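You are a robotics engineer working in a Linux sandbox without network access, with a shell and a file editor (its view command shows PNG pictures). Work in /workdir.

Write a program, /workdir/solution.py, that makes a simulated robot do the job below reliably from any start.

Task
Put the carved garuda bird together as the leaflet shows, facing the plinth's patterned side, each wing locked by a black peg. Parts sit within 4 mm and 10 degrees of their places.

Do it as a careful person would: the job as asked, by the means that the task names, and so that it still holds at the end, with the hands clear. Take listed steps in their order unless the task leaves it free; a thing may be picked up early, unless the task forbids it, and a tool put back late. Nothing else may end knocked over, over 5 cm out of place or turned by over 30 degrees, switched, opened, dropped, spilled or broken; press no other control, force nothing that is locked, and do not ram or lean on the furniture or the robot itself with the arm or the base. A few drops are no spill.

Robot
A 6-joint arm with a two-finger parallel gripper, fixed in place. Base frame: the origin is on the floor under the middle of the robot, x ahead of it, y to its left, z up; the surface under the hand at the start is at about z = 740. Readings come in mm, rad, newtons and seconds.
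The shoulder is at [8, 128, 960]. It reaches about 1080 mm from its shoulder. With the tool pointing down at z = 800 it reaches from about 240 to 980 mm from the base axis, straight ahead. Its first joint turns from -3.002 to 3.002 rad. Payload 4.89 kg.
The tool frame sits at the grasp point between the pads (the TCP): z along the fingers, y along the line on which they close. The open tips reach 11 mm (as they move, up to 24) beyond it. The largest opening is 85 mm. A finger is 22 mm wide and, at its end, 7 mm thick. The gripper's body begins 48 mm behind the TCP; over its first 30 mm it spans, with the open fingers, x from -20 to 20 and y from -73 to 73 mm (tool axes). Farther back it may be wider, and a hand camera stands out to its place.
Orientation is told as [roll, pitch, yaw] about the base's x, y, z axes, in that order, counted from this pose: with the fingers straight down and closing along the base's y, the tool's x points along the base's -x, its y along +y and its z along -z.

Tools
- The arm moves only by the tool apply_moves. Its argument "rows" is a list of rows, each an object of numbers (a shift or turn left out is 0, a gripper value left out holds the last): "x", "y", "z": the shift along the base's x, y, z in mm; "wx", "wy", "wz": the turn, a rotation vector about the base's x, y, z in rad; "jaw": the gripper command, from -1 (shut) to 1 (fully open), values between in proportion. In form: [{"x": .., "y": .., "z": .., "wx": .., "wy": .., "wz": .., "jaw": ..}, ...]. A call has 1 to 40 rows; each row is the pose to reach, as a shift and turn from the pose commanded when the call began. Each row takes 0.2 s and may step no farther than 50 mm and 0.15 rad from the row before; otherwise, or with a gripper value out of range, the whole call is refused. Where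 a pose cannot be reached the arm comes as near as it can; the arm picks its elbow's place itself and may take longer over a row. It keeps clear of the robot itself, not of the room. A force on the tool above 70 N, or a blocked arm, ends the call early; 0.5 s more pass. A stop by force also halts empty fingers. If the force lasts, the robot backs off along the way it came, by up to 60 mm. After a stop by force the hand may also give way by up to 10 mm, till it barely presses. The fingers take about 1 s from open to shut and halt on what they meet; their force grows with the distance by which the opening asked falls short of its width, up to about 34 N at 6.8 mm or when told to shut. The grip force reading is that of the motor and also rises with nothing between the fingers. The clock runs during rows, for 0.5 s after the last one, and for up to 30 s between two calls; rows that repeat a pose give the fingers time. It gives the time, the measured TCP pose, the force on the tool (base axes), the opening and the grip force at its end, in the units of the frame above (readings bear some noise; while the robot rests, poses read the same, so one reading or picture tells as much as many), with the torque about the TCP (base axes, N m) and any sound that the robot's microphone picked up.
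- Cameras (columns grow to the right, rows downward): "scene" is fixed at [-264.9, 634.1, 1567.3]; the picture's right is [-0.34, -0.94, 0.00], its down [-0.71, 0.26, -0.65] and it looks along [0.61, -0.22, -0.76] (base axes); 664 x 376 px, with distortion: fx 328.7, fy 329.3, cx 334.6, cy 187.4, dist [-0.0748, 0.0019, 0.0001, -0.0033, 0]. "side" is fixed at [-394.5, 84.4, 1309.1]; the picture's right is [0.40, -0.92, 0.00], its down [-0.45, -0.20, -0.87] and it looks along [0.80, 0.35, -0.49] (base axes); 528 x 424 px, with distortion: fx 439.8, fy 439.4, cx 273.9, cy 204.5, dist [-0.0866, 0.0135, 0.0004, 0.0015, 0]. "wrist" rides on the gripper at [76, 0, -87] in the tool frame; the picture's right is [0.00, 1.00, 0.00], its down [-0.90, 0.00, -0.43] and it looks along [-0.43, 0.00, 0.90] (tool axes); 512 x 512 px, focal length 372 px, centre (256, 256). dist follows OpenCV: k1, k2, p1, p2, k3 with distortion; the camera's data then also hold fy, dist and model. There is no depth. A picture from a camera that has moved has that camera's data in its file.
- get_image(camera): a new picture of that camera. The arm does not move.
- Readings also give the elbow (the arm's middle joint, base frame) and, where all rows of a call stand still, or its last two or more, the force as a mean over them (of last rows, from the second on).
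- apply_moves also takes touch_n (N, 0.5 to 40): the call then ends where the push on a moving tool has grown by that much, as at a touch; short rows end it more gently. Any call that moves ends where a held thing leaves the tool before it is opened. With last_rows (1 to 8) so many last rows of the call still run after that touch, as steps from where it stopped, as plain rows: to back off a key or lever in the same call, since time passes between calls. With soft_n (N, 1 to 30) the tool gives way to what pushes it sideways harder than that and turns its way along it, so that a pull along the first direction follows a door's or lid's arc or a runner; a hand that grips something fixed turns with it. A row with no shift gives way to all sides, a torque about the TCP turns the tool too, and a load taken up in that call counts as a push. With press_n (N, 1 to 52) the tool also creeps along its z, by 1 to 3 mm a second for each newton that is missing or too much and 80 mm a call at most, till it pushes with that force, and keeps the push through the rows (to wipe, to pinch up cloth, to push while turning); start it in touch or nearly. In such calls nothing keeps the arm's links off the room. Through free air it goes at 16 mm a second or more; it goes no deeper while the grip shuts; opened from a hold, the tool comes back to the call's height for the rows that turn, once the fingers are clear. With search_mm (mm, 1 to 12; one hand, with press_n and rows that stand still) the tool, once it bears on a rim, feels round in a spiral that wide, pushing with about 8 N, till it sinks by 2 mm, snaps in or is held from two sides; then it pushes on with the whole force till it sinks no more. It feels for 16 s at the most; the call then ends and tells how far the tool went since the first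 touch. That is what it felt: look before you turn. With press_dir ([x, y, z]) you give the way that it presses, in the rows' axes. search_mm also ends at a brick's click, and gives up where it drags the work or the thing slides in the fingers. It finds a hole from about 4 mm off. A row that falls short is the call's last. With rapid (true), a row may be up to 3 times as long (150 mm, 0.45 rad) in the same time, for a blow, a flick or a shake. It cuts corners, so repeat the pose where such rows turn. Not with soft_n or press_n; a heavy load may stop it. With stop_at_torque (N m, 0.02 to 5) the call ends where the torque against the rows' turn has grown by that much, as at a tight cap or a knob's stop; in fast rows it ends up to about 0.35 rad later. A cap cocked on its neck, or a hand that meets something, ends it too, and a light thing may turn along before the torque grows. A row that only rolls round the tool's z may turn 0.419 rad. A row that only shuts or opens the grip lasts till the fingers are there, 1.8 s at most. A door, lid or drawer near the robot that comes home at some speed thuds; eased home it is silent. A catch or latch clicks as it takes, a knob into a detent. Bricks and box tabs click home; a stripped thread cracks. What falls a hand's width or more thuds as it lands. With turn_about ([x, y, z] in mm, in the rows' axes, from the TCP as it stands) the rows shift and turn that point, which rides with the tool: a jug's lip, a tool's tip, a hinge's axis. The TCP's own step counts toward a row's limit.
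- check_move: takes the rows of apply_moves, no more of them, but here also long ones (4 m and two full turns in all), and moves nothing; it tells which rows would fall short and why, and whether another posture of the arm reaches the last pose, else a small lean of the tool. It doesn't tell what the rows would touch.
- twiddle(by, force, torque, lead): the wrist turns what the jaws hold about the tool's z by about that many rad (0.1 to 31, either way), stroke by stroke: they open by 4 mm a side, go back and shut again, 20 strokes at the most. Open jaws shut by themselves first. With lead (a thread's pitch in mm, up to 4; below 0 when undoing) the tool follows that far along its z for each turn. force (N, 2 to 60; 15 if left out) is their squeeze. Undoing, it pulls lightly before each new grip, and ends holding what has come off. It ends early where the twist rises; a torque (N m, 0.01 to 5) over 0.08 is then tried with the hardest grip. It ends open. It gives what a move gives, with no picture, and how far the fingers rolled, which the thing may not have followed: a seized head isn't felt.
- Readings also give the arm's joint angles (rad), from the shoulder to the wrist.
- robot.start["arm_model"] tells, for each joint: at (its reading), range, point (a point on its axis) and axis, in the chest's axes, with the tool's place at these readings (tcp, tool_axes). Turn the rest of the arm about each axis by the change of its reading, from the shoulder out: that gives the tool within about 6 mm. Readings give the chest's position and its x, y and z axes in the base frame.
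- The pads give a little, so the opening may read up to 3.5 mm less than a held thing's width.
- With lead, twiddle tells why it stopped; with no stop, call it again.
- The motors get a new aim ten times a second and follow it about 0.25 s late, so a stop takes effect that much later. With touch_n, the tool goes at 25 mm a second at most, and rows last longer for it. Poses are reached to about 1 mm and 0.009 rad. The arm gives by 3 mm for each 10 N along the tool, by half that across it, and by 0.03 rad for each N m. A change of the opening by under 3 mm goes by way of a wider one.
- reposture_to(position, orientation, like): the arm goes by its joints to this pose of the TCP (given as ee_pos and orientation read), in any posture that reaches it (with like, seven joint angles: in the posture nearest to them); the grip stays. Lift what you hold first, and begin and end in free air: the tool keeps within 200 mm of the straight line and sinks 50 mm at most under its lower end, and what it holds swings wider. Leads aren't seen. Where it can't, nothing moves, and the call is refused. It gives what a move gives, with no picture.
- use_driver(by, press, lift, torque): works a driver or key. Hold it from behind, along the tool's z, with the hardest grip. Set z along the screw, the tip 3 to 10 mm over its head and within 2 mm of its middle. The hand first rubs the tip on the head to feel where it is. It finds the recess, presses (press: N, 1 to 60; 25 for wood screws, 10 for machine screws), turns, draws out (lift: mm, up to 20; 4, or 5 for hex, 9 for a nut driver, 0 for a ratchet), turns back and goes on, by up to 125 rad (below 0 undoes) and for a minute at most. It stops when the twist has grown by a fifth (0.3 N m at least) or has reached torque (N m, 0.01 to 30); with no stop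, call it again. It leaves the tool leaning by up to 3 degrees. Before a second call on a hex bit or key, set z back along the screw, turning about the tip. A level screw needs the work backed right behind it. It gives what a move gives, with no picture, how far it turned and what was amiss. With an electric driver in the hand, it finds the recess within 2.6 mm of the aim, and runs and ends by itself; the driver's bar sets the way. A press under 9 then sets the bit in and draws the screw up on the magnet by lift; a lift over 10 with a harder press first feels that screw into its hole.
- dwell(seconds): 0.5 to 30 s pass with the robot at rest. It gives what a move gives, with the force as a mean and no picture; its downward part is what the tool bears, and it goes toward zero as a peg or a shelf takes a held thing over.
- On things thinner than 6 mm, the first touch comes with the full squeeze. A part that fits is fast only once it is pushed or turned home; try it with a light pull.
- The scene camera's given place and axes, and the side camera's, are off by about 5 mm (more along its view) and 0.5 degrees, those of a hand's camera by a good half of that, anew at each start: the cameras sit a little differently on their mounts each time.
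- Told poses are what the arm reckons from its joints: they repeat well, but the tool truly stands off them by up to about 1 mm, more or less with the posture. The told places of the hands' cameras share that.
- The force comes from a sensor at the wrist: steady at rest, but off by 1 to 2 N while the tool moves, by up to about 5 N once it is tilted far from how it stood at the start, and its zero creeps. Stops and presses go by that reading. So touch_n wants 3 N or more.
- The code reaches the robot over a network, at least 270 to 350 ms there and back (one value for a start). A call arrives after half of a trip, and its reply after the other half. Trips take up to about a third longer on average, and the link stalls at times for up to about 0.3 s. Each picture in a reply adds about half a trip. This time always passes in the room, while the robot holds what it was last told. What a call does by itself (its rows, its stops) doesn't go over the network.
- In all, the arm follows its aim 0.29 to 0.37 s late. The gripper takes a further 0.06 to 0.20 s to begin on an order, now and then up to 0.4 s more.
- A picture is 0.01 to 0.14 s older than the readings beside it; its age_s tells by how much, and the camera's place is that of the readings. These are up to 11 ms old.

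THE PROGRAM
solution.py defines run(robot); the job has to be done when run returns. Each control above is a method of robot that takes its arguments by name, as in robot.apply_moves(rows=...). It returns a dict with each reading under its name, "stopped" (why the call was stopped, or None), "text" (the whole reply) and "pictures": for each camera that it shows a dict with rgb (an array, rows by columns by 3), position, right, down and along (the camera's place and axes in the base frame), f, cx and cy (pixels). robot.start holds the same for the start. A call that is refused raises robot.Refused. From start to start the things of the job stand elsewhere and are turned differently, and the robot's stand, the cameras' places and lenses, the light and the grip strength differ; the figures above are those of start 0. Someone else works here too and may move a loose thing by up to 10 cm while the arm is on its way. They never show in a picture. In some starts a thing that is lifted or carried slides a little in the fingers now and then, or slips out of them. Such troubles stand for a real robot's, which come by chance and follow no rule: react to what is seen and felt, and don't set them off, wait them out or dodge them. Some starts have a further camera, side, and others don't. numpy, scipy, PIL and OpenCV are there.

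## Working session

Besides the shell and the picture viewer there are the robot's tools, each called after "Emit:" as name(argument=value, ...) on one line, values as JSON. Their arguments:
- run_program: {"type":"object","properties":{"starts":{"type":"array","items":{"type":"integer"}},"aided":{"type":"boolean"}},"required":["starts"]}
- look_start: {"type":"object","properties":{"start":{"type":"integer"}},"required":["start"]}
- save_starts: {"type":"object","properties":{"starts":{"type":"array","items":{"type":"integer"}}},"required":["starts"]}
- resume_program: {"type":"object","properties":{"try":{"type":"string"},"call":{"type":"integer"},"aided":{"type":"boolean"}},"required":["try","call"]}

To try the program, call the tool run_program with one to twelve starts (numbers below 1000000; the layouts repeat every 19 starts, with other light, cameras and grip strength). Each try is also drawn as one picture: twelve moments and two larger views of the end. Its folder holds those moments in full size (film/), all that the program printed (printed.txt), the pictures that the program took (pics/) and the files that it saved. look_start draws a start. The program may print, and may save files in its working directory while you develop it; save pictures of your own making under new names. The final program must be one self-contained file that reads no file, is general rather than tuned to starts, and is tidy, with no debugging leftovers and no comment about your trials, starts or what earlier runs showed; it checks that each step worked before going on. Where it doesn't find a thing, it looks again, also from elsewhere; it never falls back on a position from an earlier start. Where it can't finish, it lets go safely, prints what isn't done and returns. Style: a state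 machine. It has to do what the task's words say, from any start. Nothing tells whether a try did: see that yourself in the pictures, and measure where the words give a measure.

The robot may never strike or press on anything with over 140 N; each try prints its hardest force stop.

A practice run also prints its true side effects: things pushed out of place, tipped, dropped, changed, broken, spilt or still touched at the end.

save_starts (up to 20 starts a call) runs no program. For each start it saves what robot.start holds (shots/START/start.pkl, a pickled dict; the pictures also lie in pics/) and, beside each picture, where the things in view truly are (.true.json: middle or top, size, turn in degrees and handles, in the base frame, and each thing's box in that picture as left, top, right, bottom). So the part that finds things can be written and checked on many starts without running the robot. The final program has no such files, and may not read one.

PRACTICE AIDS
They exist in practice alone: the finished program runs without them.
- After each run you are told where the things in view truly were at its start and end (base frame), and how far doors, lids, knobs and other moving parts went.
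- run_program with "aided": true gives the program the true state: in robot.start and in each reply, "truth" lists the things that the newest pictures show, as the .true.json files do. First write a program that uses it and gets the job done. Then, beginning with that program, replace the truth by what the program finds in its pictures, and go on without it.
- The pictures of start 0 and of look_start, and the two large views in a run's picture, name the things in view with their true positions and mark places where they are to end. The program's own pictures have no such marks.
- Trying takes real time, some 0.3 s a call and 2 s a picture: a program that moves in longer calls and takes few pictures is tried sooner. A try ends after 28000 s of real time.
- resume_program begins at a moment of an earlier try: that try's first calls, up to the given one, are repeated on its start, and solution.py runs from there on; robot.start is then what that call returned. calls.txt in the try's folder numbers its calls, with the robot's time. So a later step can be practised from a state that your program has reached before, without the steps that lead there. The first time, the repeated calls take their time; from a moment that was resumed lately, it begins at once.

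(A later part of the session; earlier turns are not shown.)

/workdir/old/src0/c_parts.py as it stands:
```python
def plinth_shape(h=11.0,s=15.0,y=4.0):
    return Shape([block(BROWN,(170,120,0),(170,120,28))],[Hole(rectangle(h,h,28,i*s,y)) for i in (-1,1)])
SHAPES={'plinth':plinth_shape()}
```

```bash
cd /workdir && cat src/a_geometry.py src/c_parts.py src/g_space.py
```

```text
import collections
import copy
import enum
import functools
import itertools

import cv2
import numpy as np
from scipy import ndimage
from scipy.spatial import ConvexHull, KDTree
from scipy.spatial.transform import Rotation

# ----------------------------------------------------------------------------
# Geometry. Poses are 4 x 4 matrices; lengths are in mm and angles in rad.
# ----------------------------------------------------------------------------

EX, EY, EZ = np.eye(3)
DEG = np.pi / 180


def pose(rotation=None, position=(0, 0, 0)):
    out = np.eye(4)
    if rotation is not None:
        out[:3, :3] = rotation
    out[:3, 3] = position
    return out


def shift(x=0.0, y=0.0, z=0.0):
    return pose(None, (x, y, z))


def turn(vector, about=(0, 0, 0)):
    """The turn by a rotation vector about a point."""
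    rotation = cv2.Rodrigues(np.asarray(vector, float))[0]
    return pose(rotation, about - rotation @ about)


def inverse(frame):
    return pose(frame[:3, :3].T, -frame[:3, :3].T @ frame[:3, 3])


def apply(frame, points):
    return np.asarray(points, float) @ frame[:3, :3].T + frame[:3, 3]


def unit(vectors):
    vectors = np.asarray(vectors, float)
    return vectors / np.maximum(np.linalg.norm(vectors, axis=-1, keepdims=True), 1e-12)


def length(vector):
    return float(np.linalg.norm(vector))


def wrap(angle):
    return (angle + np.pi) % (2 * np.pi) - np.pi


def turn_between(start, end):
    """The rotation vector, in base axes, that takes one pose's axes to another's."""
    return Rotation.from_matrix(end[:3, :3] @ start[:3, :3].T).as_rotvec()


def turn_onto(source, target):
    """The shortest rotation vector that takes one direction to another."""
    axis = np.cross(source, target)
    angle = np.arctan2(length(axis), np.dot(source, target))
    if length(axis) < 1e-9:
        axis = np.cross(source, EY if abs(source[1]) < 0.9 else EX)
    return unit(axis) * angle


def blend(start, end, share):
    rotation = turn(turn_between(start, end) * share)[:3, :3] @ start[:3, :3]
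    return pose(rotation, start[:3, 3] + share * (end[:3, 3] - start[:3, 3]))


def yaw_of(frame):
    return np.arctan2(frame[1, 0] - frame[0, 1], frame[0, 0] + frame[1, 1])


def tilt_of(frame):
    return np.arccos(np.clip(frame[2, 2], -1, 1))


def upright(position, yaw):
    return shift(*position) @ turn(yaw * EZ)


def heading(angle):
    return np.array([np.cos(angle), np.sin(angle), 0.0])


# ----------------------------------------------------------------------------
# The kit. Each part has z up and its front toward -y, as it sits in the bird.
# ----------------------------------------------------------------------------

TABLE_Z = 740.0
SIDES = (-1, 1)


def tenon(width, depth, height):
    return block(WOOD, (width - 2, depth - 2, 0), (width, depth, 1.2), (width, depth, height))


def plinth_shape():
    holes = [Mark(rectangle(10.6, 10.6, 28, 15 * side, 5)) for side in SIDES]
    pattern = Mark(rectangle(150, 14, -60, 0, 14)[:, [0, 2, 1]], -EY, PATTERN)
    return Shape([block(BROWN, (170, 120, 0), (170, 120, 28))], [*holes, pattern])


def leg_shape():
    toes = [rod(GOLD, (0, 0, 20.6), 3.7, (x, y, 18.7), 1.9)
            for x, y in ((0, -23), (8, -18), (-8, -18), (0, 13))]
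    return Shape([tenon(10, 10, 17.4), *toes,
                  turned(GOLD, (7.9, 17.4), (7.9, 17.8), (4.9, 23.4)),
                  turned(GOLD, (4.9, 23.4), (4.9, 37.6)),
                  turned(RUSSET, (6, 37.6), (9, 45), (11.2, 57), (10, 66.5)),
                  turned(WOOD, (4, 66.5), (4, 78.9), (2.6, 81))])


def body_shape():
    trunk = oval(WOOD, (23.3, 35.7, 0), (27.3, 40.5, 7), (30.2, 44.4, 16), (31.3, 46.7, 30),
                 (29.3, 43.2, 44), (24.1, 36, 56), half_width=28)
    flower = np.vstack([ring(radius, z, y=32.2) for radius, z in ((11, -38), (10.6, -44.8), (4, -47.3))])
    holes = [Mark(rectangle(10.6, 10.6, 56, 0, -20)), Mark(rectangle(16.6, 7.6, 56, 0, 26))]
    for side in SIDES:
        holes += [Mark(ring(2.85, 56, 18 * side, 4, count=16)),
                  Mark(rectangle(12.7, 12.7, 28 * side, 4, 36.4)[:, [2, 0, 1]], side * EX),
                  Mark(ring(4.2, 0, 15 * side, -2, count=16), -EZ)]
    return Shape([trunk, Solid(flower[:, [0, 2, 1]], GOLD)], holes)


def wing_shape():
    """The origin is in the middle of the peg's hole, and the wing's tip toward +x."""
    stub = np.vstack([rectangle(5, 5, -11.8), rectangle(12.1, 12.1, -7), rectangle(12.1, 12.1, 10.4)])
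    root = [(27.4, -15.5), (28.6, 0), (24.7, 12), (16.8, 20.3)]
    blade = [(83.2, -14.5), (97.4, 2), (106.7, 16), (115, 44), (108.6, 82.6), (72.3, 61.8), (36.3, 37.8)]
    return Shape([Solid(stub[:, [2, 0, 1]], WOOD),
                  plate(GOLD, 6.6, [(10.4, -15.7), (10.4, 13.7), *root]),
                  plate(RUSSET, 6.2, root + blade)],
                 [Mark(ring(2.7, 6.05 * side, count=16), side * EZ) for side in SIDES])


def peg_shape():
    return Shape([turned(WOOD, (1.25, 0), (2.55, 2.2), (2.55, 32)),
                  turned(BLACK, (5.85, 32), (5.85, 43), (2.7, 47))])


def tail_shape():
    root = [(11.2, 14), (19.8, 29), (10, 33.5)]
    blade = [(19.8, 29), (34, 54), (37.5, 80), (28.3, 92), (19, 102.6), (0, 109.2)]
    return Shape([tenon(16, 7, 14), plate(GOLD, 6, root + mirrored(root)),
                  plate(RUSSET, 5.4, blade + mirrored(blade))])


def neck_shape():
    return Shape([tenon(10, 10, 13.7), turned(GOLD, (12.4, 13.7), (12.4, 20.1)),
                  turned(WOOD, (12.3, 20.1), (12.3, 22), (8.9, 30)),
                  turned(WOOD, (8.9, 30), (9.3, 44.4)),
                  block(WOOD, (8, 8, 44.4), (8, 8, 54.3), (6.2, 6.2, 56))])


def head_shape():
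    solids = [oval(WOOD, (11.1, 14.9, 0), (14.7, 19, 7), (15.85, 20.25, 16), (14.3, 18.3, 25),
                   (10.1, 13.3, 32)),
              rod(GOLD, (0, -17, 18.2), 7.4, (0, -29.2, 18.3), 5.9),
              rod(GOLD, (0, -29.2, 18.3), 5.7, (0, -36.1, 13.3), 3.9),
              rod(GOLD, (0, -36.1, 13.3), 3.7, (0, -36.7, 6.6), 1.1),
              rod(GOLD, (0, -15, 7), 4.9, (0, -28, 6.2), 2)]
    for side in SIDES:
        solids += [rod(RUSSET, (13.3 * side, 1.9, 14), 4, (12.6 * side, 19.1, 26.1), 1.4),
                   rod(WHITE, (10.1 * side, -8.6, 21.3), 4.7, (11.1 * side, -9.1, 21.3), 4.7)]
    return Shape(solids, [Mark(rectangle(6.6, 14.6, 32)), Mark(rectangle(8.6, 8.6, 0), -EZ)])


def crest_shape():
    root = [(11.2, 11), (8, 16.6), (0, 19.4)]
    outer = [(0, 11), (11.2, 11), (20.7, 27.9), (15.8, 30.7)]
    inner = [(0, 11), (15.8, 30.7), (12.5, 40), (6.7, 39.8)]
    middle = [(0, 11), (6.7, 39.8), (0, 45.5), (-6.7, 39.8)]
    feathers = [outer, inner, middle, mirrored(inner), mirrored(outer)]
    return Shape([tenon(14, 6, 11), plate(GOLD, 6.5, root + mirrored(root)),
                  *[plate(RED, 6.2, feather) for feather in feathers]])


def leg_holder_shape():
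    holes = [Mark(rectangle(11.2, 11.2, 22, x, 42.5)) for x in (-75, 0, 75)]
    holes += [Mark(ring(3, 22, x, -42.5, count=12)) for x in (-80, -25)]
    return Shape([block(WOOD, (220, 145, 0), (220, 145, 22))],
                 [*holes, Mark(rectangle(15, 7, 22, 75, -42.5))])


def wing_holder_shape():
    slots = [Mark(rectangle(105, 8.4, 12, 57, -45)), Mark(rectangle(105, 8.4, 12, -42, 50)),
             Mark(rectangle(17, 8, 26, -90, -50))]
    return Shape([block(WOOD, (250, 150, 0), (250, 150, 12)),
                  block(WOOD, (44, 36, 12), (44, 36, 26), x=-90, y=-50)], slots)


def leaflet_shape():
    ribs = [Solid([(126 * side + x, y, z) for x in SIDES for y, z in ((-90, 2), (90, 2), (8, 178))], PRINT)
            for side in SIDES]
    return Shape([prism(PRINT, 420, [(-96, 0), (-93, 0), (52, 265), (55, 263)]),
                  prism(PRINT, 420, [(-90, 0), (96, 0), (-90, 2), (96, 2)]), *ribs])


SHAPES = {'plinth': plinth_shape(), 'leg': leg_shape(), 'body': body_shape(),
          'wing': wing_shape(), 'peg': peg_shape(), 'tail': tail_shape(), 'neck': neck_shape(),
          'head': head_shape(), 'crest': crest_shape(), 'leg holder': leg_holder_shape(),
          'wing holder': wing_holder_shape(), 'leaflet': leaflet_shape()}
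FURNITURE = ('plinth', 'wing holder', 'leg holder', 'leaflet')
PARTS = ('wing', 'wing', 'tail', 'body', 'head', 'leg', 'leg', 'neck', 'crest', 'peg', 'peg')
SYMMETRY = {'peg': 36, 'tail': 2, 'neck': 4, 'crest': 2}
TWISTING, ROLLING = ('leg', 'neck', 'head'), ('head',)
HEIGHT_IN_HOLDER = {'wing': 20.0, 'tail': 12.0, 'crest': 11.0, 'peg': 3.5}

# The holders' slots: for which part, where, and how it is turned there.
SLOTS = {'wing holder': (('wing', 12, 50, np.pi), ('wing', 8, -45, 0), ('tail', -90, -49, 0)),
         'leg holder': (('crest', 75, -43, 0), ('peg', -25, -42.5, 0), ('peg', -80, -42.5, 0))}


def same_poses(kind, frame):
    """All the poses in which a part is just the same as in this one."""
    count = SYMMETRY.get(kind, 1)
    return [frame @ turn(2 * np.pi * k / count * EZ) for k in range(count)]


def nearest_same(kind, frame, other):
    return max(same_poses(kind, frame), key=lambda same: (same * other)[:3, :3].sum())


class Place:
    """Where a part sits in its parent, which way it goes in, and how deep."""

    def __init__(self, name, parent, seat, depth, way=-EZ, tip=(0, 0, 0)):
        self.name, self.kind, self.parent = name, name.split()[-1], parent
        self.seat, self.depth, self.way, self.tip = seat, depth, way, np.array(tip, float)

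    def drawn_out(self, frame, distance):
        return frame @ shift(*-self.way * distance)

    def misfit(self, frame, goal):
        """How far a part is short of its goal, how far beside its way there, and how skew."""
        goal = nearest_same(self.kind, goal, frame)
        offset = self.tip - apply(inverse(goal) @ frame, self.tip)
        gap = offset @ self.way
        skew = inverse(goal) @ frame
        angle = tilt_of(skew) if self.kind == 'peg' else length(turn_between(goal, frame))
        return gap, length(offset - gap * self.way), angle


# The leaflet's steps, in their order.
PLACES = {place.name: place for place in (
    Place('left leg', 'plinth', shift(15, 5, 11), 17),
    Place('right leg', 'plinth', shift(-15, 5, 11), 17),
    Place('body', 'plinth', shift(0, 7, 77.7), 14.3),
    Place('left wing', 'body', upright((18, 4, 36.4), 0), 22, -EX, (-12, 0, 0)),
    Place('right wing', 'body', upright((-18, 4, 36.4), np.pi), 22, -EX, (-12, 0, 0)),
    Place('left peg', 'body', shift(18, 4, 24), 32),
    Place('right peg', 'body', shift(-18, 4, 24), 32),
    Place('tail', 'body', shift(0, 26, 42), 14),
    Place('neck', 'body', shift(0, -20, 43.2), 12.8),
    Place('head', 'neck', shift(0, 0, 44.4), 11.6),
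    Place('crest', 'head', upright((0, 0, 21), np.pi / 2), 11))}


# ----------------------------------------------------------------------------
# Free space, and ways through it.
# ----------------------------------------------------------------------------

CARRY_HEIGHT = TABLE_Z + 110


def line(start, end, step):
    """Poses from just after the start to the end, near enough to each other to be rows."""
    count = max(length((end - start)[:3, 3]) / step, length(turn_between(start, end)) / 0.14)
    count = int(np.ceil(count - 1e-6))
    return [blend(start, end, k / count) for k in range(1, count + 1)]


def sweep(start, end, straightness, step):
    """Poses that turn as the joints would turn, on a more or less straight way."""
    first, last = joints_for(start), joints_for(end)
    if first is None or last is None:
        return None
    count = int(max(length((end - start)[:3, 3]) / step, np.abs(last - first).max() / 0.12)) + 1
    poses = [start]
    for share in np.arange(1, count + 1) / count:
        frame = arm_frames(first + share * (last - first))[3]
        frame[:3, 3] += straightness * (blend(start, end, share) - frame)[:3, 3]
        poses += line(poses[-1], frame, step)
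    return poses[1:]


def raised(frame, height):
    return shift(z=max(0.0, height - frame[2, 3])) @ frame


def ascent(start, height, step):
    """Poses from a start up to a height, out from the base where the joints need that."""
    outward = unit((start[:3, 3] - BASE) * (1, 1, 0))
    poses, aside = [start], 0
    for frame in line(start, raised(start, height), step):
        aside += next((more for more in range(0, 50, 10)
                       if joints_for(shift(*outward * (aside + more - 10)) @ frame) is not None), 0)
        poses += line(poses[-1], shift(*outward * aside) @ frame, step)
    return poses


class Space:
    """The room that some things on the table leave to the arm."""

    def __init__(self, open_floor, things, floor=TABLE_Z + 20):
        self.floor = floor
        nothing = np.zeros((0, 3))
        self.fine = np.vstack([nothing, *[t.cloud for t in things if t.kind != 'leaflet']])
        self.coarse = np.vstack([STAND.cloud, *[t.cloud for t in things if t.kind == 'leaflet']])
        self.boards = [t for t in things if t.kind in FURNITURE]
        self.sparse = np.vstack([self.fine[::12], self.coarse[::3]])
        self.walls = ConvexHull(open_floor[:, :2]).equations

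    def to_walls(self, points):
        return -(points[:, :2] @ self.walls[:, :2].T + self.walls[:, 2]).max()

    def reaches(self, tool, margin=15.0):
        """Whether the arm gets to a pose, clear of the room, the things and itself."""
        joints = joints_for(tool)
        if joints is None:
            return False
        links = arm_links(joints)
        wrist = links[4:].reshape(-1, 3)
        hand = hand_at(tool, WIDE_OPEN).vertices
        return margin < min(self.to_walls(wrist) - 60, self.to_walls(hand) - 15,
                            wrist[:, 2].min() - TABLE_Z - 45,
                            distance_to_lines(hand, links[:3]) - 65,
                            distance_to_lines(wrist, links[:3]) - 110,
                            distance_to_lines(hand, links[3:4]) - 45,
                            distance_to_lines(self.sparse, links[3:]) - 45)

    def clearance(self, thing, within=25.0):
        corners = thing.vertices
        return min(thing.distance(self.fine, within), thing.distance(self.coarse, within + 10) - 10,
                   *[board.distance(corners, within) for board in self.boards])

    def passes(self, poses, load, margin, height=TABLE_Z):
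        """Whether the things that ride on the tool stay clear all along some poses."""
        for tool in poses:
            for thing in load:
                thing = thing.at(tool @ thing.pose)
                if thing.vertices[:, 2].min() < height or self.clearance(thing, margin) < margin - 1e-6:
                    return False
        return all(self.reaches(tool, 5.0) for tool in poses)

    def in_the_open(self, tool, load):
        """A pose, backed along the fingers if that brings it out from under something."""
        for distance in range(0, 181, 20):
            backed = tool @ shift(z=-distance)
            if distance and not self.passes([backed], load, 1.0):
                break
            if self.passes([shift(z=up) @ backed for up in (10, 25, 45, 70, 100)], load, 1.0):
                return backed
        return tool

    def ways(self, start, end, load, step):
        """Clear ways from one pose to another, up, across and down, the straightest first."""
        out, into = self.in_the_open(start, load), self.in_the_open(end, load)
        floor = max(self.floor, CARRY_HEIGHT * (length((into - out)[:2, 3]) > 150))
        for straightness in (1.0, 0.5, 0.0):
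            for height in np.arange(min(out[2, 3], into[2, 3]), TABLE_Z + 480, 20):
                up, down = ascent(out, height, step), ascent(into, height, step)[::-1]
                across = sweep(up[-1], down[0], straightness, step)
                if across and self.passes([up[-1], *across], load, 18.0, floor):
                    up, down = line(start, out, step) + up[1:], down[1:] + line(into, end, step)
                    if self.passes(up + down, load, 1.0):
                        yield up + across + down
                    break


def vantage(target, distance, azimuth, elevation):
    """The tool's pose from which the camera looks at a point, with the fingers above it."""
    along = heading(azimuth) * np.cos(elevation) - EZ * np.sin(elevation)
    right = heading(azimuth + np.pi / 2)
    camera = pose(np.c_[right, np.cross(along, right), along], target - along * distance)
    return camera @ inverse(CAMERA_MOUNT)


def effort(start, end):
    """Roughly how long it takes to go between two poses that are both in reach."""
    first, last = joints_for(start), joints_for(end)
    return 0.0 if first is None else np.abs(last - first) @ (2, 2, 1, 0.5, 1, 1)
```

```bash
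cd /workdir && cat src/h_grasps.py src/i_arm.py src/d_kinematics.py
```

```text
# ----------------------------------------------------------------------------
# Grasps that suit both where a part lies and where it is to go.
# ----------------------------------------------------------------------------

# Where a part can be pinched: the middle, the line of closing (None for any line across
# a round part), the width, and how much worse than the best pinch that is.
PINCHES = {
    'leg': [((0, 0, 57), None, 22, 0), ((0, 0, 73), None, 8, 4)],
    'body': [((0, 0, 32), EX, 56, 0), ((0, 0, 20), EX, 56, 2),
             *[((x, y, 28), EZ, 56, 2) for x, y in ((0, -25), (0, 25), (-14, 0), (14, 0),
                                                    (-10, -23), (10, -23), (-10, 23), (10, 23))]],
    'wing': [((48, 0, 14), EY, 7, 0), ((65, 0, 30), EY, 7, 1), ((85, 0, 35), EY, 7, 2),
             ((100, 0, 62), EY, 7, 4), ((33, 0, 7), (-0.34, 0, 0.94), 48, 4),
             ((82, 0, 32), (-0.67, 0, 0.74), 68, 5), ((20, 0, 2), EZ, 36, 6)],
    'peg': [((0, 0, 37.5), None, 12, 0), ((0, 0, 16), None, 5, 5), ((0, 0, 23.5), EZ, 47, 7)],
    'tail': [((0, 0, 62), EY, 7, 0), ((0, 0, 80), EY, 7, 1), ((0, 0, 97), EY, 7, 3),
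             ((0, 0, 74), EX, 75, 4), ((0, 0, 7), EX, 16, 7)],
    'neck': [((0, 0, 37), None, 20, 0), ((0, 0, 18), None, 25, 3), ((0, 0, 28), EZ, 56, 7)],
    'head': [((0, 0, 16), EX, 34, 0), ((0, -10, 14), EY, 60, 3), ((0, 0, 16), EZ, 32, 3)],
    'crest': [((0, 0, 28), EY, 7, 0), ((0, 0, 28), EX, 42, 4), ((0, 0, 5), EX, 14, 6),
              ((0, 0, 22.5), EZ, 45, 7)]}

# Where on the pad the pinch lies: across it, back from its tip, and how much worse that is.
PAD_SPOTS = [(0, 14, 0), (0, 9, 0.2), (0, 6, 0.5), (0, 4, 1), (0, 2.2, 3),
             *[(side * x, back, cost) for side in SIDES
               for x, back, cost in ((5, 4, 1.2), (7.7, 3.3, 1.5), (9.5, 1.5, 5))]]
APPROACH = 45.0
STAND_OFF = 25.0
LOOSE_DEPTH = {'peg': 12.0}
OVERHANGING = ('tail', 'neck', 'crest')


class Grasp:
    """The tool's pose in a part's frame, with what it takes to come and go."""

    def __init__(self, frame, point, width, cost):
        self.frame, self.point, self.width, self.cost = frame, point, width, cost
        self.opening, self.lift, self.skew = WIDE_OPEN, 0.0, 0.0

    def on(self, part):
        """The tool's pose to grip a part with; if that is skew, the fingers turn the part square."""
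        return part.pose @ self.frame @ turn(self.skew * EZ)


class Plan:
    """A grasp, and where and how far to open it again: at a place, or on the table."""

    def __init__(self, grasp, goal, opening, place=None, short=0.0):
        self.grasp, self.goal, self.opening = copy.copy(grasp), goal, opening
        self.place, self.short = place, short

    def halt(self):
        """The part's pose at the end of the carry, a little before its goal."""
        if self.place:
            return self.place.drawn_out(self.goal, self.place.depth + STAND_OFF)
        return shift(z=STAND_OFF) @ self.goal


def lean_cost(tool):
    return (np.arccos(np.clip(-tool[2, 2], -1, 1)) / (45 * DEG)) ** 2


def blindness(grasp, place):
    """How much worse a grasp is because the fingers or the part itself hide its tenon."""
    camera = grasp.frame @ CAMERA_MOUNT
    tip, pinch = apply(inverse(camera), [place.tip, grasp.point])
    slant = np.arccos(unit(place.tip - camera[:3, 3]) @ place.way)
    return (8 * ramp(tip[1] / tip[2] - pinch[1] / pinch[2], -0.08, 0.05)
            + 3 * ramp(slant, 47 * DEG, 30 * DEG) * (place.kind in OVERHANGING))


def above_table(tool, opening):
    return (hand_shape(opening).vertices @ tool[2, :3]).min() + tool[2, 3] - TABLE_Z


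def closing_lines(part, axis):
    if axis is not None:
        return [side * unit(axis) for side in SIDES]
    if abs(part.pose[2, 2]) > 0.94:
        return [heading(angle * DEG) for angle in range(0, 360, 30)]
    level = unit(np.cross(part.pose[2, :3], EZ))
    return [side * apply(turn(angle * DEG * EZ), level) for side in SIDES for angle in (0, -20, 20)]


def grasps_of(part):
    """The grasps that keep the hand above the table, the best first."""
    grasps, sunk = [], max(0.0, TABLE_Z - part.vertices[:, 2].min())
    for point, axis, width, cost in PINCHES[part.kind]:
        for closing in closing_lines(part, axis):
            across = unit(np.cross(closing, -EZ if abs(closing[2]) < 0.6 else EY))
            pinch = pose(np.c_[across, closing, np.cross(across, closing)], point)
            for angle, (x, back, extra) in itertools.product(range(0, 360, 15), PAD_SPOTS):
                frame = pinch @ turn(angle * DEG * EY) @ shift(-x, 0, back - finger_tip(width))
                tool = part.pose @ frame
                if tool[2, 2] < 0 and above_table(tool, width) + sunk > 0.7:
                    price = cost + extra + lean_cost(tool) + 3 * abs(tool[2, 1])
                    grasps.append(Grasp(frame, np.array(point, float), width, price))
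    return sorted(grasps, key=lambda grasp: grasp.cost)


def room_to_open(part, grasp, space, extras, skew=0.0):
    """The first opening with which the hand can come and go, and its clearance; or None."""
    tool = part.pose @ grasp.frame @ turn(skew * EZ)
    backed = [tool @ shift(z=-distance) for distance in (0, 12, 27, APPROACH)]
    if not (space.reaches(tool) and space.reaches(backed[-1])):
        return None
    clearance = space.clearance(hand_at(tool, grasp.width), 6.0)
    for extra in extras if clearance > 0.6 else ():
        opening = min(WIDE_OPEN, grasp.width + extra)
        hands = [hand_at(frame, opening) for frame in backed]
        least = min(space.clearance(hand, clearance) for hand in hands)
        if (least > min(clearance - 0.1, extra / 5)
                and all(hand.distance(part.cloud, 2) > 1 for hand in hands)):
            return opening, least
    return None


def takes(part, grasp, space):
    """The clearance with which a grasp can take a part where it lies, or None."""
    grasp.skew = next((skew for skew in np.array([0, -3.5, 3.5, -7, 7]) * DEG
                       if joints_for(part.pose @ grasp.frame @ turn(skew * EZ)) is not None), 0.0)
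    tool, shut = grasp.on(part), [hand_at(np.eye(4), grasp.width)]
    room = (hand_at(part.pose @ grasp.frame, grasp.width + 2).distance(part.cloud, 1) > 0
            and room_to_open(part, grasp, space, (24, 14, 8, 4), grasp.skew))
    lifts = room and list(itertools.takewhile(
        lambda lift: space.passes([shift(z=lift) @ tool], shut, 0.6), (5, 12, 25)))
    if not lifts:
        return None
    grasp.opening, grasp.lift = room[0], lifts[-1]
    return room[1]


def leaves(part, grasp, place, goal, space):
    """A plan to fit a part at a place with a grasp, and its clearance; or None."""
    for short in np.arange(0, LOOSE_DEPTH.get(part.kind, 0) + 1, 3):
        frame = place.drawn_out(goal, short)
        room = (above_table(frame @ grasp.frame, grasp.width) > 5
                and room_to_open(part.at(frame), grasp, space, (16, 10, 6)))
        way_in = [place.drawn_out(goal, out) @ grasp.frame
                  for out in np.linspace(short, place.depth + STAND_OFF, 5)]
        if room and space.passes(way_in, [hand_at(np.eye(4), grasp.width)], 1.0):
            return Plan(grasp, goal, room[0], place, short), room[1]
    return None


def fitting_plans(part, goals, space, lean, most=60):
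    """Plans that fit a part at one of some places with at most this lean, the best first."""
    options = []
    for grasp, (place, poses) in itertools.product(grasps_of(part), goals.items()):
        if ((place.tip - grasp.point) @ place.way > place.depth
                and -(poses[0] @ grasp.frame)[2, 2] > np.cos(lean)):
            cost = grasp.cost + blindness(grasp, place) + lean_cost(poses[0] @ grasp.frame)
            options += [(cost, grasp, place, goal) for goal in poses]
    plans, taken = [], functools.cache(lambda grasp: takes(part, grasp, space))
    for cost, grasp, place, goal in sorted(options, key=lambda option: option[0]):
        if len(plans) >= most or (len(plans) >= 6 and cost > min(price for price, _ in plans)):
            break
        found = taken(grasp) and leaves(part, grasp, place, goal, space)
        if found:
            plan, clearance = found
            roll = max(abs(joints_for(tool)[5])
                       for tool in (grasp.on(part), place.drawn_out(goal, plan.short) @ grasp.frame))
            plans.append((cost + 2 / taken(grasp) + 3 / clearance + plan.short / 10
                          + 6 / plan.opening + (roll / 2.7) ** 8 + 15 * abs(grasp.skew), plan))
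    return [plan for _, plan in sorted(plans, key=lambda entry: entry[0])]


@functools.cache
def rests(kind):
    """The poses in which a part stays put on a table at the origin, the most upright first."""
    shape, found = SHAPES[kind], []
    corners = shape.vertices - shape.skin(1500)[0].mean(0)
    planes = ConvexHull(corners).equations
    for plane in planes[np.argsort(-planes[:, 3])]:
        frame = turn(turn_onto(plane[:3], -EZ))
        rocked = (apply(frame, corners) @ unit(ring(0.12, -1, count=8)).T).max(0)
        if rocked.min() > -plane[3] and all(other[2, :3] @ frame[2, :3] < 0.8 for other in found):
            frame = frame @ shift(*-shape.centre)
            found.append(shift(z=-apply(frame, shape.vertices)[:, 2].min()) @ frame)
    return sorted(found, key=tilt_of)


def resting_plans(part, space, spots):
    """A few plans for each way to set a part down for a new grasp."""
    grasps = [grasp for grasp in grasps_of(part) if takes(part, grasp, space)]
    chosen = []
    for rest in rests(part.kind):
        drops = {grasp: max(0, 0.5 - above_table(shift(z=TABLE_Z) @ rest @ grasp.frame, grasp.width))
                 for grasp in grasps}
        level = sorted((grasp for grasp in grasps if drops[grasp] < 4),
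                       key=lambda grasp: grasp.cost + lean_cost(rest @ grasp.frame) + 2 * drops[grasp])
        plans = []
        for grasp, spot, yaw in itertools.product(level[:12], spots, range(0, 360, 45)):
            goal = upright(spot + drops[grasp] * EZ, yaw * DEG) @ rest
            room = len(plans) < 8 and room_to_open(part.at(goal), grasp, space, (16, 10, 6))
            plans += [Plan(grasp, goal, room[0])] if room else []
        plans.sort(key=lambda plan: effort(plan.grasp.on(part), plan.goal @ plan.grasp.frame))
        chosen += plans[::2]
    return sorted(chosen, key=lambda plan: round(2 * tilt_of(plan.goal) + lean_cost(plan.goal @ plan.grasp.frame)))


def shoves(part, space, handiness):
    """Ways to push a part out of a tight spot with shut fingers: the tool's first and last pose."""
    others = space.clearance(part.at(shift(z=2) @ part.pose), 0.0)
    slides = []
    for way in map(heading, np.arange(0, 360, 10) * DEG):
        slides += list(itertools.takewhile(
            lambda slide: space.clearance(part.at(shift(*slide + 2 * EZ) @ part.pose), 0.0) > others - 3,
            np.outer((15, 30, 45, 60), way)))[1::2]
    slides = np.reshape(slides, (-1, 3))
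    slides = slides[np.argsort(-handiness(part, part.centre + slides))]
    turns = [turn(lean * DEG * heading(side * DEG)) @ turn(roll * DEG * EZ) @ DOWN
             for lean in (0, 20, 40, 60, 75) for side in range(0, 360 if lean else 1, 30)
             for roll in range(0, 360, 90)]
    fingers, bottom = [hand_at(np.eye(4), 0)], max(TABLE_Z, part.vertices[:, 2].min())
    for slide, frame, aside in itertools.product(slides[:24:2], turns, (0, -7, 7, -12, 12)):
        way = unit(slide)
        tool = (upright(part.centre + aside * np.cross(EZ, way), np.arctan2(way[1], way[0]))
                @ frame @ shift(z=-finger_tip(0)))
        tool = shift(z=bottom + 1.5 - TABLE_Z - above_table(tool, 0)) @ tool
        if hand_at(tool, 0).distance(part.cloud, 1) < -1 and space.passes([tool], fingers, 1.0):
            start = next(frame for frame in (shift(*-way * back) @ tool for back in itertools.count(10, 4))
                         if hand_at(frame, 0).distance(part.cloud, 4) > 3)
            end = shift(*slide) @ start
            if space.passes(line(start @ shift(z=-APPROACH), start, 12) + line(start, end, 8), fingers, 1.0):
                yield start, end


# ----------------------------------------------------------------------------
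# Driving the arm.
# ----------------------------------------------------------------------------

class Mishap(Exception):
    """A step went otherwise than planned."""


class Dropped(Mishap):
    """The held part has left the fingers."""


class Arm:
    """Moves the tool through poses in the base frame, and takes pictures."""

    def __init__(self, robot):
        self.robot, self.reading = robot, robot.start
        self.mount, self.bias = CAMERA_MOUNT, np.zeros(6)
        self.held, self.casts = None, []
        self.aim = self.tool

    @property
    def tool(self):
        """The measured pose, made to agree with the camera's."""
        axes = pose(Rotation.from_euler('xyz', self.reading['orientation']).as_matrix())
        return shift(*self.reading['ee_pos'] + self.bias[:3]) @ turn(self.bias[3:]) @ axes @ DOWN

    @property
    def opening(self):
        return float(np.clip(self.reading['width'], 0, WIDE_OPEN))

    @property
    def load(self):
        """The hand and what it holds, in the tool's frame."""
        return [hand_at(np.eye(4), self.opening)] + ([self.held] if self.held else [])

    def let_go(self):
        """Count the held part as held no more; gives it where the hand has it."""
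        part, self.held = self.held.at(self.tool @ self.held.pose), None
        return part

    def look(self, touching=False):
        picture = self.robot.get_image(camera='wrist')['pictures']['wrist']
        self.casts.append(colour_cast(picture['rgb']))
        view = View(picture, self.opening, self.mount, np.median(self.casts, axis=0))
        self.bias += 0.2 * np.r_[(view.tool - self.tool)[:3, 3], turn_between(self.tool, view.tool)]
        if not touching:
            self.aim = blend(self.aim, view.tool, 0.6)
        return view

    def rows(self, poses, opening=None):
        """The rows for some poses; a turn goes on past half a circle rather than jump back."""
        jaw = {} if opening is None else {'jaw': float(2 * opening / WIDE_OPEN - 1)}
        rows, turned = [], np.zeros(3)
        for frame in poses:
            short = turn_between(self.aim, frame)
            turned = short if length(short - turned) < np.pi else short - 2 * np.pi * unit(short)
            numbers = np.r_[(frame - self.aim)[:3, 3], turned].tolist()
            rows.append(dict(zip(('x', 'y', 'z', 'wx', 'wy', 'wz'), numbers), **jaw))
        return rows

    def can_follow(self, poses):
        picks = np.unique(np.linspace(0, len(poses) - 1, 40).round().astype(int))
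        try:
            reply = self.robot.check_move(rows=self.rows([poses[k] for k in picks]))
        except self.robot.Refused:
            return False
        return 'would fall short' not in reply

    def follow(self, poses, opening=None, touch=None):
        """Go through the poses; False if a touch of so many newtons ended that early."""
        limits = {} if touch is None else {'touch_n': touch}
        for first in range(0, len(poses), 40):
            batch = poses[first:first + 40]
            try:
                self.reading = self.robot.apply_moves(rows=self.rows(batch, opening), **limits)
            except self.robot.Refused as refusal:
                raise Mishap(f'a move was refused: {refusal}') from refusal
            stopped = self.reading['stopped']
            astray = (length((self.tool - batch[-1])[:3, 3]) > 3
                      or length(turn_between(self.tool, batch[-1])) > 0.03)
            self.aim = self.tool if stopped or 'out of reach' in self.reading['text'] else batch[-1]
            if self.held and ('left the tool' in (stopped or '') or self.opening < 2):
                raise Dropped(f'the {self.held.kind} slipped out of the fingers')
            if touch and (stopped or astray):
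                return False
            if stopped or astray:
                raise Mishap(stopped or 'the arm fell short of its aim')
        return True

    def eased(self, poses):
        """The poses with a short last step, which lets the arm end just on its aim."""
        before = ([self.aim] + poses)[-2]
        distance = length((poses[-1] - before)[:3, 3])
        share = 1 - 3 / distance if distance > 6 else 0.5
        return poses[:-1] + [blend(before, poses[-1], share), poses[-1]]

    def go(self, end, step=12.0):
        self.follow(self.eased(line(self.aim, end, step) or [end]))

    def feel(self, end, step, force):
        """Go straight toward a pose; False if something was in the way."""
        return self.follow(line(self.aim, end, step), touch=force)

    def travel(self, end, space, opening=None):
        """Go to a pose by a clear way; False if there is none."""
        load = self.load + ([] if opening is None else [hand_at(np.eye(4), opening)])
        for way in space.ways(self.aim, end, load, 30 if self.held else 45):
            if self.can_follow(way):
                return self.follow(self.eased(way), opening)
        return False

    def grip(self, opening):
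        """Move the fingers, after easing off any push by the arm."""
        if length((self.tool - self.aim)[:3, 3]) > 1.5:
            self.follow([self.tool], touch=20)
        self.follow([self.aim], opening)


# ----------------------------------------------------------------------------
# The robot's own build.
# ----------------------------------------------------------------------------

BASE = np.array([60.0, 0.0, 960.0])
UPPER_ARM, FOREARM, WRIST_SIDE, WRIST_DROP, TOOL_LENGTH = 425.0, 392.0, 134.0, 100.0, 242.0
JOINT_LOW = np.array([-2.9, -1.6, 0.25, -1.1, 0.35, -3.02])
JOINT_HIGH = np.array([2.9, 1.9, 2.72, 4.7, 2.8, 3.02])
# By the first joint's angle: how far the upper arm can lean back before it meets the stand.
LEAST_LIFT = ((0, 0.5, 0.75, 1.0, 1.5, 2.0, 2.9), (-0.7, -0.5, -0.31, -0.24, -0.16, 0.03, 0.5))
FLANGE = pose([[-1, 0, 0], [0, 0, 1], [0, 1, 0]], (0, TOOL_LENGTH, 0))
DOWN = pose(np.diag([-1.0, 1.0, -1.0]))
CAMERA_MOUNT = shift(76.25, 0, -86.85) @ turn(-0.445 * EY) @ turn(90 * DEG * EZ)
WIDE_OPEN = 85
STAND = Thing('stand', np.eye(4), Shape([box(HAND, (-250, 150), (-100, 100), (810, 862))]))


def finger_tip(opening):
    """How far the finger tips reach beyond the TCP."""
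    return np.sqrt(57.15 ** 2 - (opening / 2 - 4.9) ** 2) - 32.5


@functools.cache
def hand_shape(opening):
    """The gripper and its camera in the tool's frame."""
    pad, tip = opening / 2, finger_tip(opening)
    links = [(22, [(pad, tip), (pad + 7, tip), (pad + 7, tip - 38), (pad, tip - 38)]),
             (15, [(pad + 6, tip - 5), (pad + 11, tip - 5), (pad + 13, tip - 11),
                   (pad + 13, tip - 44), (pad + 6, tip - 44)]),
             (27, [(pad + 3, tip - 41), (pad + 29, tip - 44), (pad + 32, tip - 50), (pad + 3, tip - 54)]),
             (39, [(pad + 2, tip - 52), (pad + 13, tip - 50), (20, -80), (7, -77)]),
             (27, [(pad + 31, tip - 47), (pad + 19, tip - 52), (30, -83),
                   (61 + pad / 5, -58 - pad * 0.68)])]
    fingers = [prism(HAND, width, side) for width, outline in links
               for side in (outline, mirrored(outline))]
    housing = apply(CAMERA_MOUNT, np.vstack([rectangle(44, 44, -2), rectangle(44, 44, -36)]))
    return Shape([*fingers, block(HAND, (40, 76, -50), (40, 76, -78)),
                  turned(HAND, (40, -72), (46, -150), (46, -230)),
                  box(HAND, (-60, 0), (-20, 20), (-190, -100)),
                  Solid(np.vstack([housing, rectangle(10, 24, -145, 35)]), HAND)])


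def hand_at(tool, opening):
    return Thing('hand', tool, hand_shape(round(opening)))


def arm_frames(joints):
    """The frames at the elbow, at the forearm's end, in the wrist and at the TCP."""
    elbow = shift(*BASE) @ turn(joints[0] * EZ) @ turn(joints[1] * EY) @ shift(z=UPPER_ARM)
    forearm = elbow @ turn(joints[2] * EY) @ shift(z=FOREARM) @ turn(-joints[3] * EY)
    wrist = forearm @ shift(WRIST_DROP, WRIST_SIDE) @ turn(-joints[4] * EX)
    return elbow, forearm, wrist, wrist @ turn(joints[5] * EY) @ FLANGE


def joints_for(tool):
    """The joint angles, elbow up, that reach a pose of the tool; None if there are none."""
    wrist = tool[:3, 3] - TOOL_LENGTH * tool[:3, 2] - BASE
    radius = length(wrist[:2])
    if radius < WRIST_SIDE + 50:
        return None
    pan = np.arctan2(wrist[1], wrist[0]) - np.arcsin(WRIST_SIDE / radius)
    back = turn(-pan * EZ)
    wrist, axis = apply(back, wrist), apply(back, tool[:3, 2])
    bend, pitch = np.arccos(np.clip(axis[1], -1, 1)), np.arctan2(-axis[0], -axis[2])
    x, z = wrist[0] - WRIST_DROP * np.cos(pitch), wrist[2] + WRIST_DROP * np.sin(pitch)
    cosine = (x * x + z * z - UPPER_ARM ** 2 - FOREARM ** 2) / (2 * UPPER_ARM * FOREARM)
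    if abs(cosine) > 1:
        return None
    elbow = np.arccos(cosine)
    lift = np.arctan2(x, z) - np.arctan2(FOREARM * np.sin(elbow), UPPER_ARM + FOREARM * cosine)
    if lift < np.interp(pan, *LEAST_LIFT):
        return None
    rest = turn(bend * EX) @ turn(-pitch * EY) @ back @ tool @ inverse(FLANGE)
    joints = np.array([pan, lift, elbow, lift + elbow - pitch, bend,
                       np.arctan2(rest[0, 2], rest[0, 0])])
    return joints if ((joints > JOINT_LOW) & (joints < JOINT_HIGH)).all() else None


def arm_links(joints):
    """The middle lines of the shoulder and upper arm, the forearm, and the wrist's links."""
    elbow, forearm, wrist, _ = arm_frames(joints)
    shoulder = apply(elbow, [(0, 0, -UPPER_ARM), (0, 150, -UPPER_ARM), (0, 138, 0)])
    return np.array([(BASE - 100 * EZ, BASE), shoulder[:2], shoulder[1:],
                     (elbow[:3, 3], forearm[:3, 3]),
                     apply(forearm, [(0, -20, 0), (0, WRIST_SIDE, 0)]),
                     apply(forearm, [(-25, WRIST_SIDE, 0), (WRIST_DROP, WRIST_SIDE, 0)]),
                     apply(wrist, [(0, -25, 0), (0, 30, 0)])])


def distance_to_lines(points, lines):
    """The least distance between some points and some straight pieces of line."""
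    least = np.inf
    for start, end in lines:
        span, offsets = end - start, points - start
        shares = np.clip(offsets @ span / (span @ span), 0, 1)
        least = ((offsets - shares[:, None] * span) ** 2).sum(1).min(initial=least)
    return np.sqrt(least)
```

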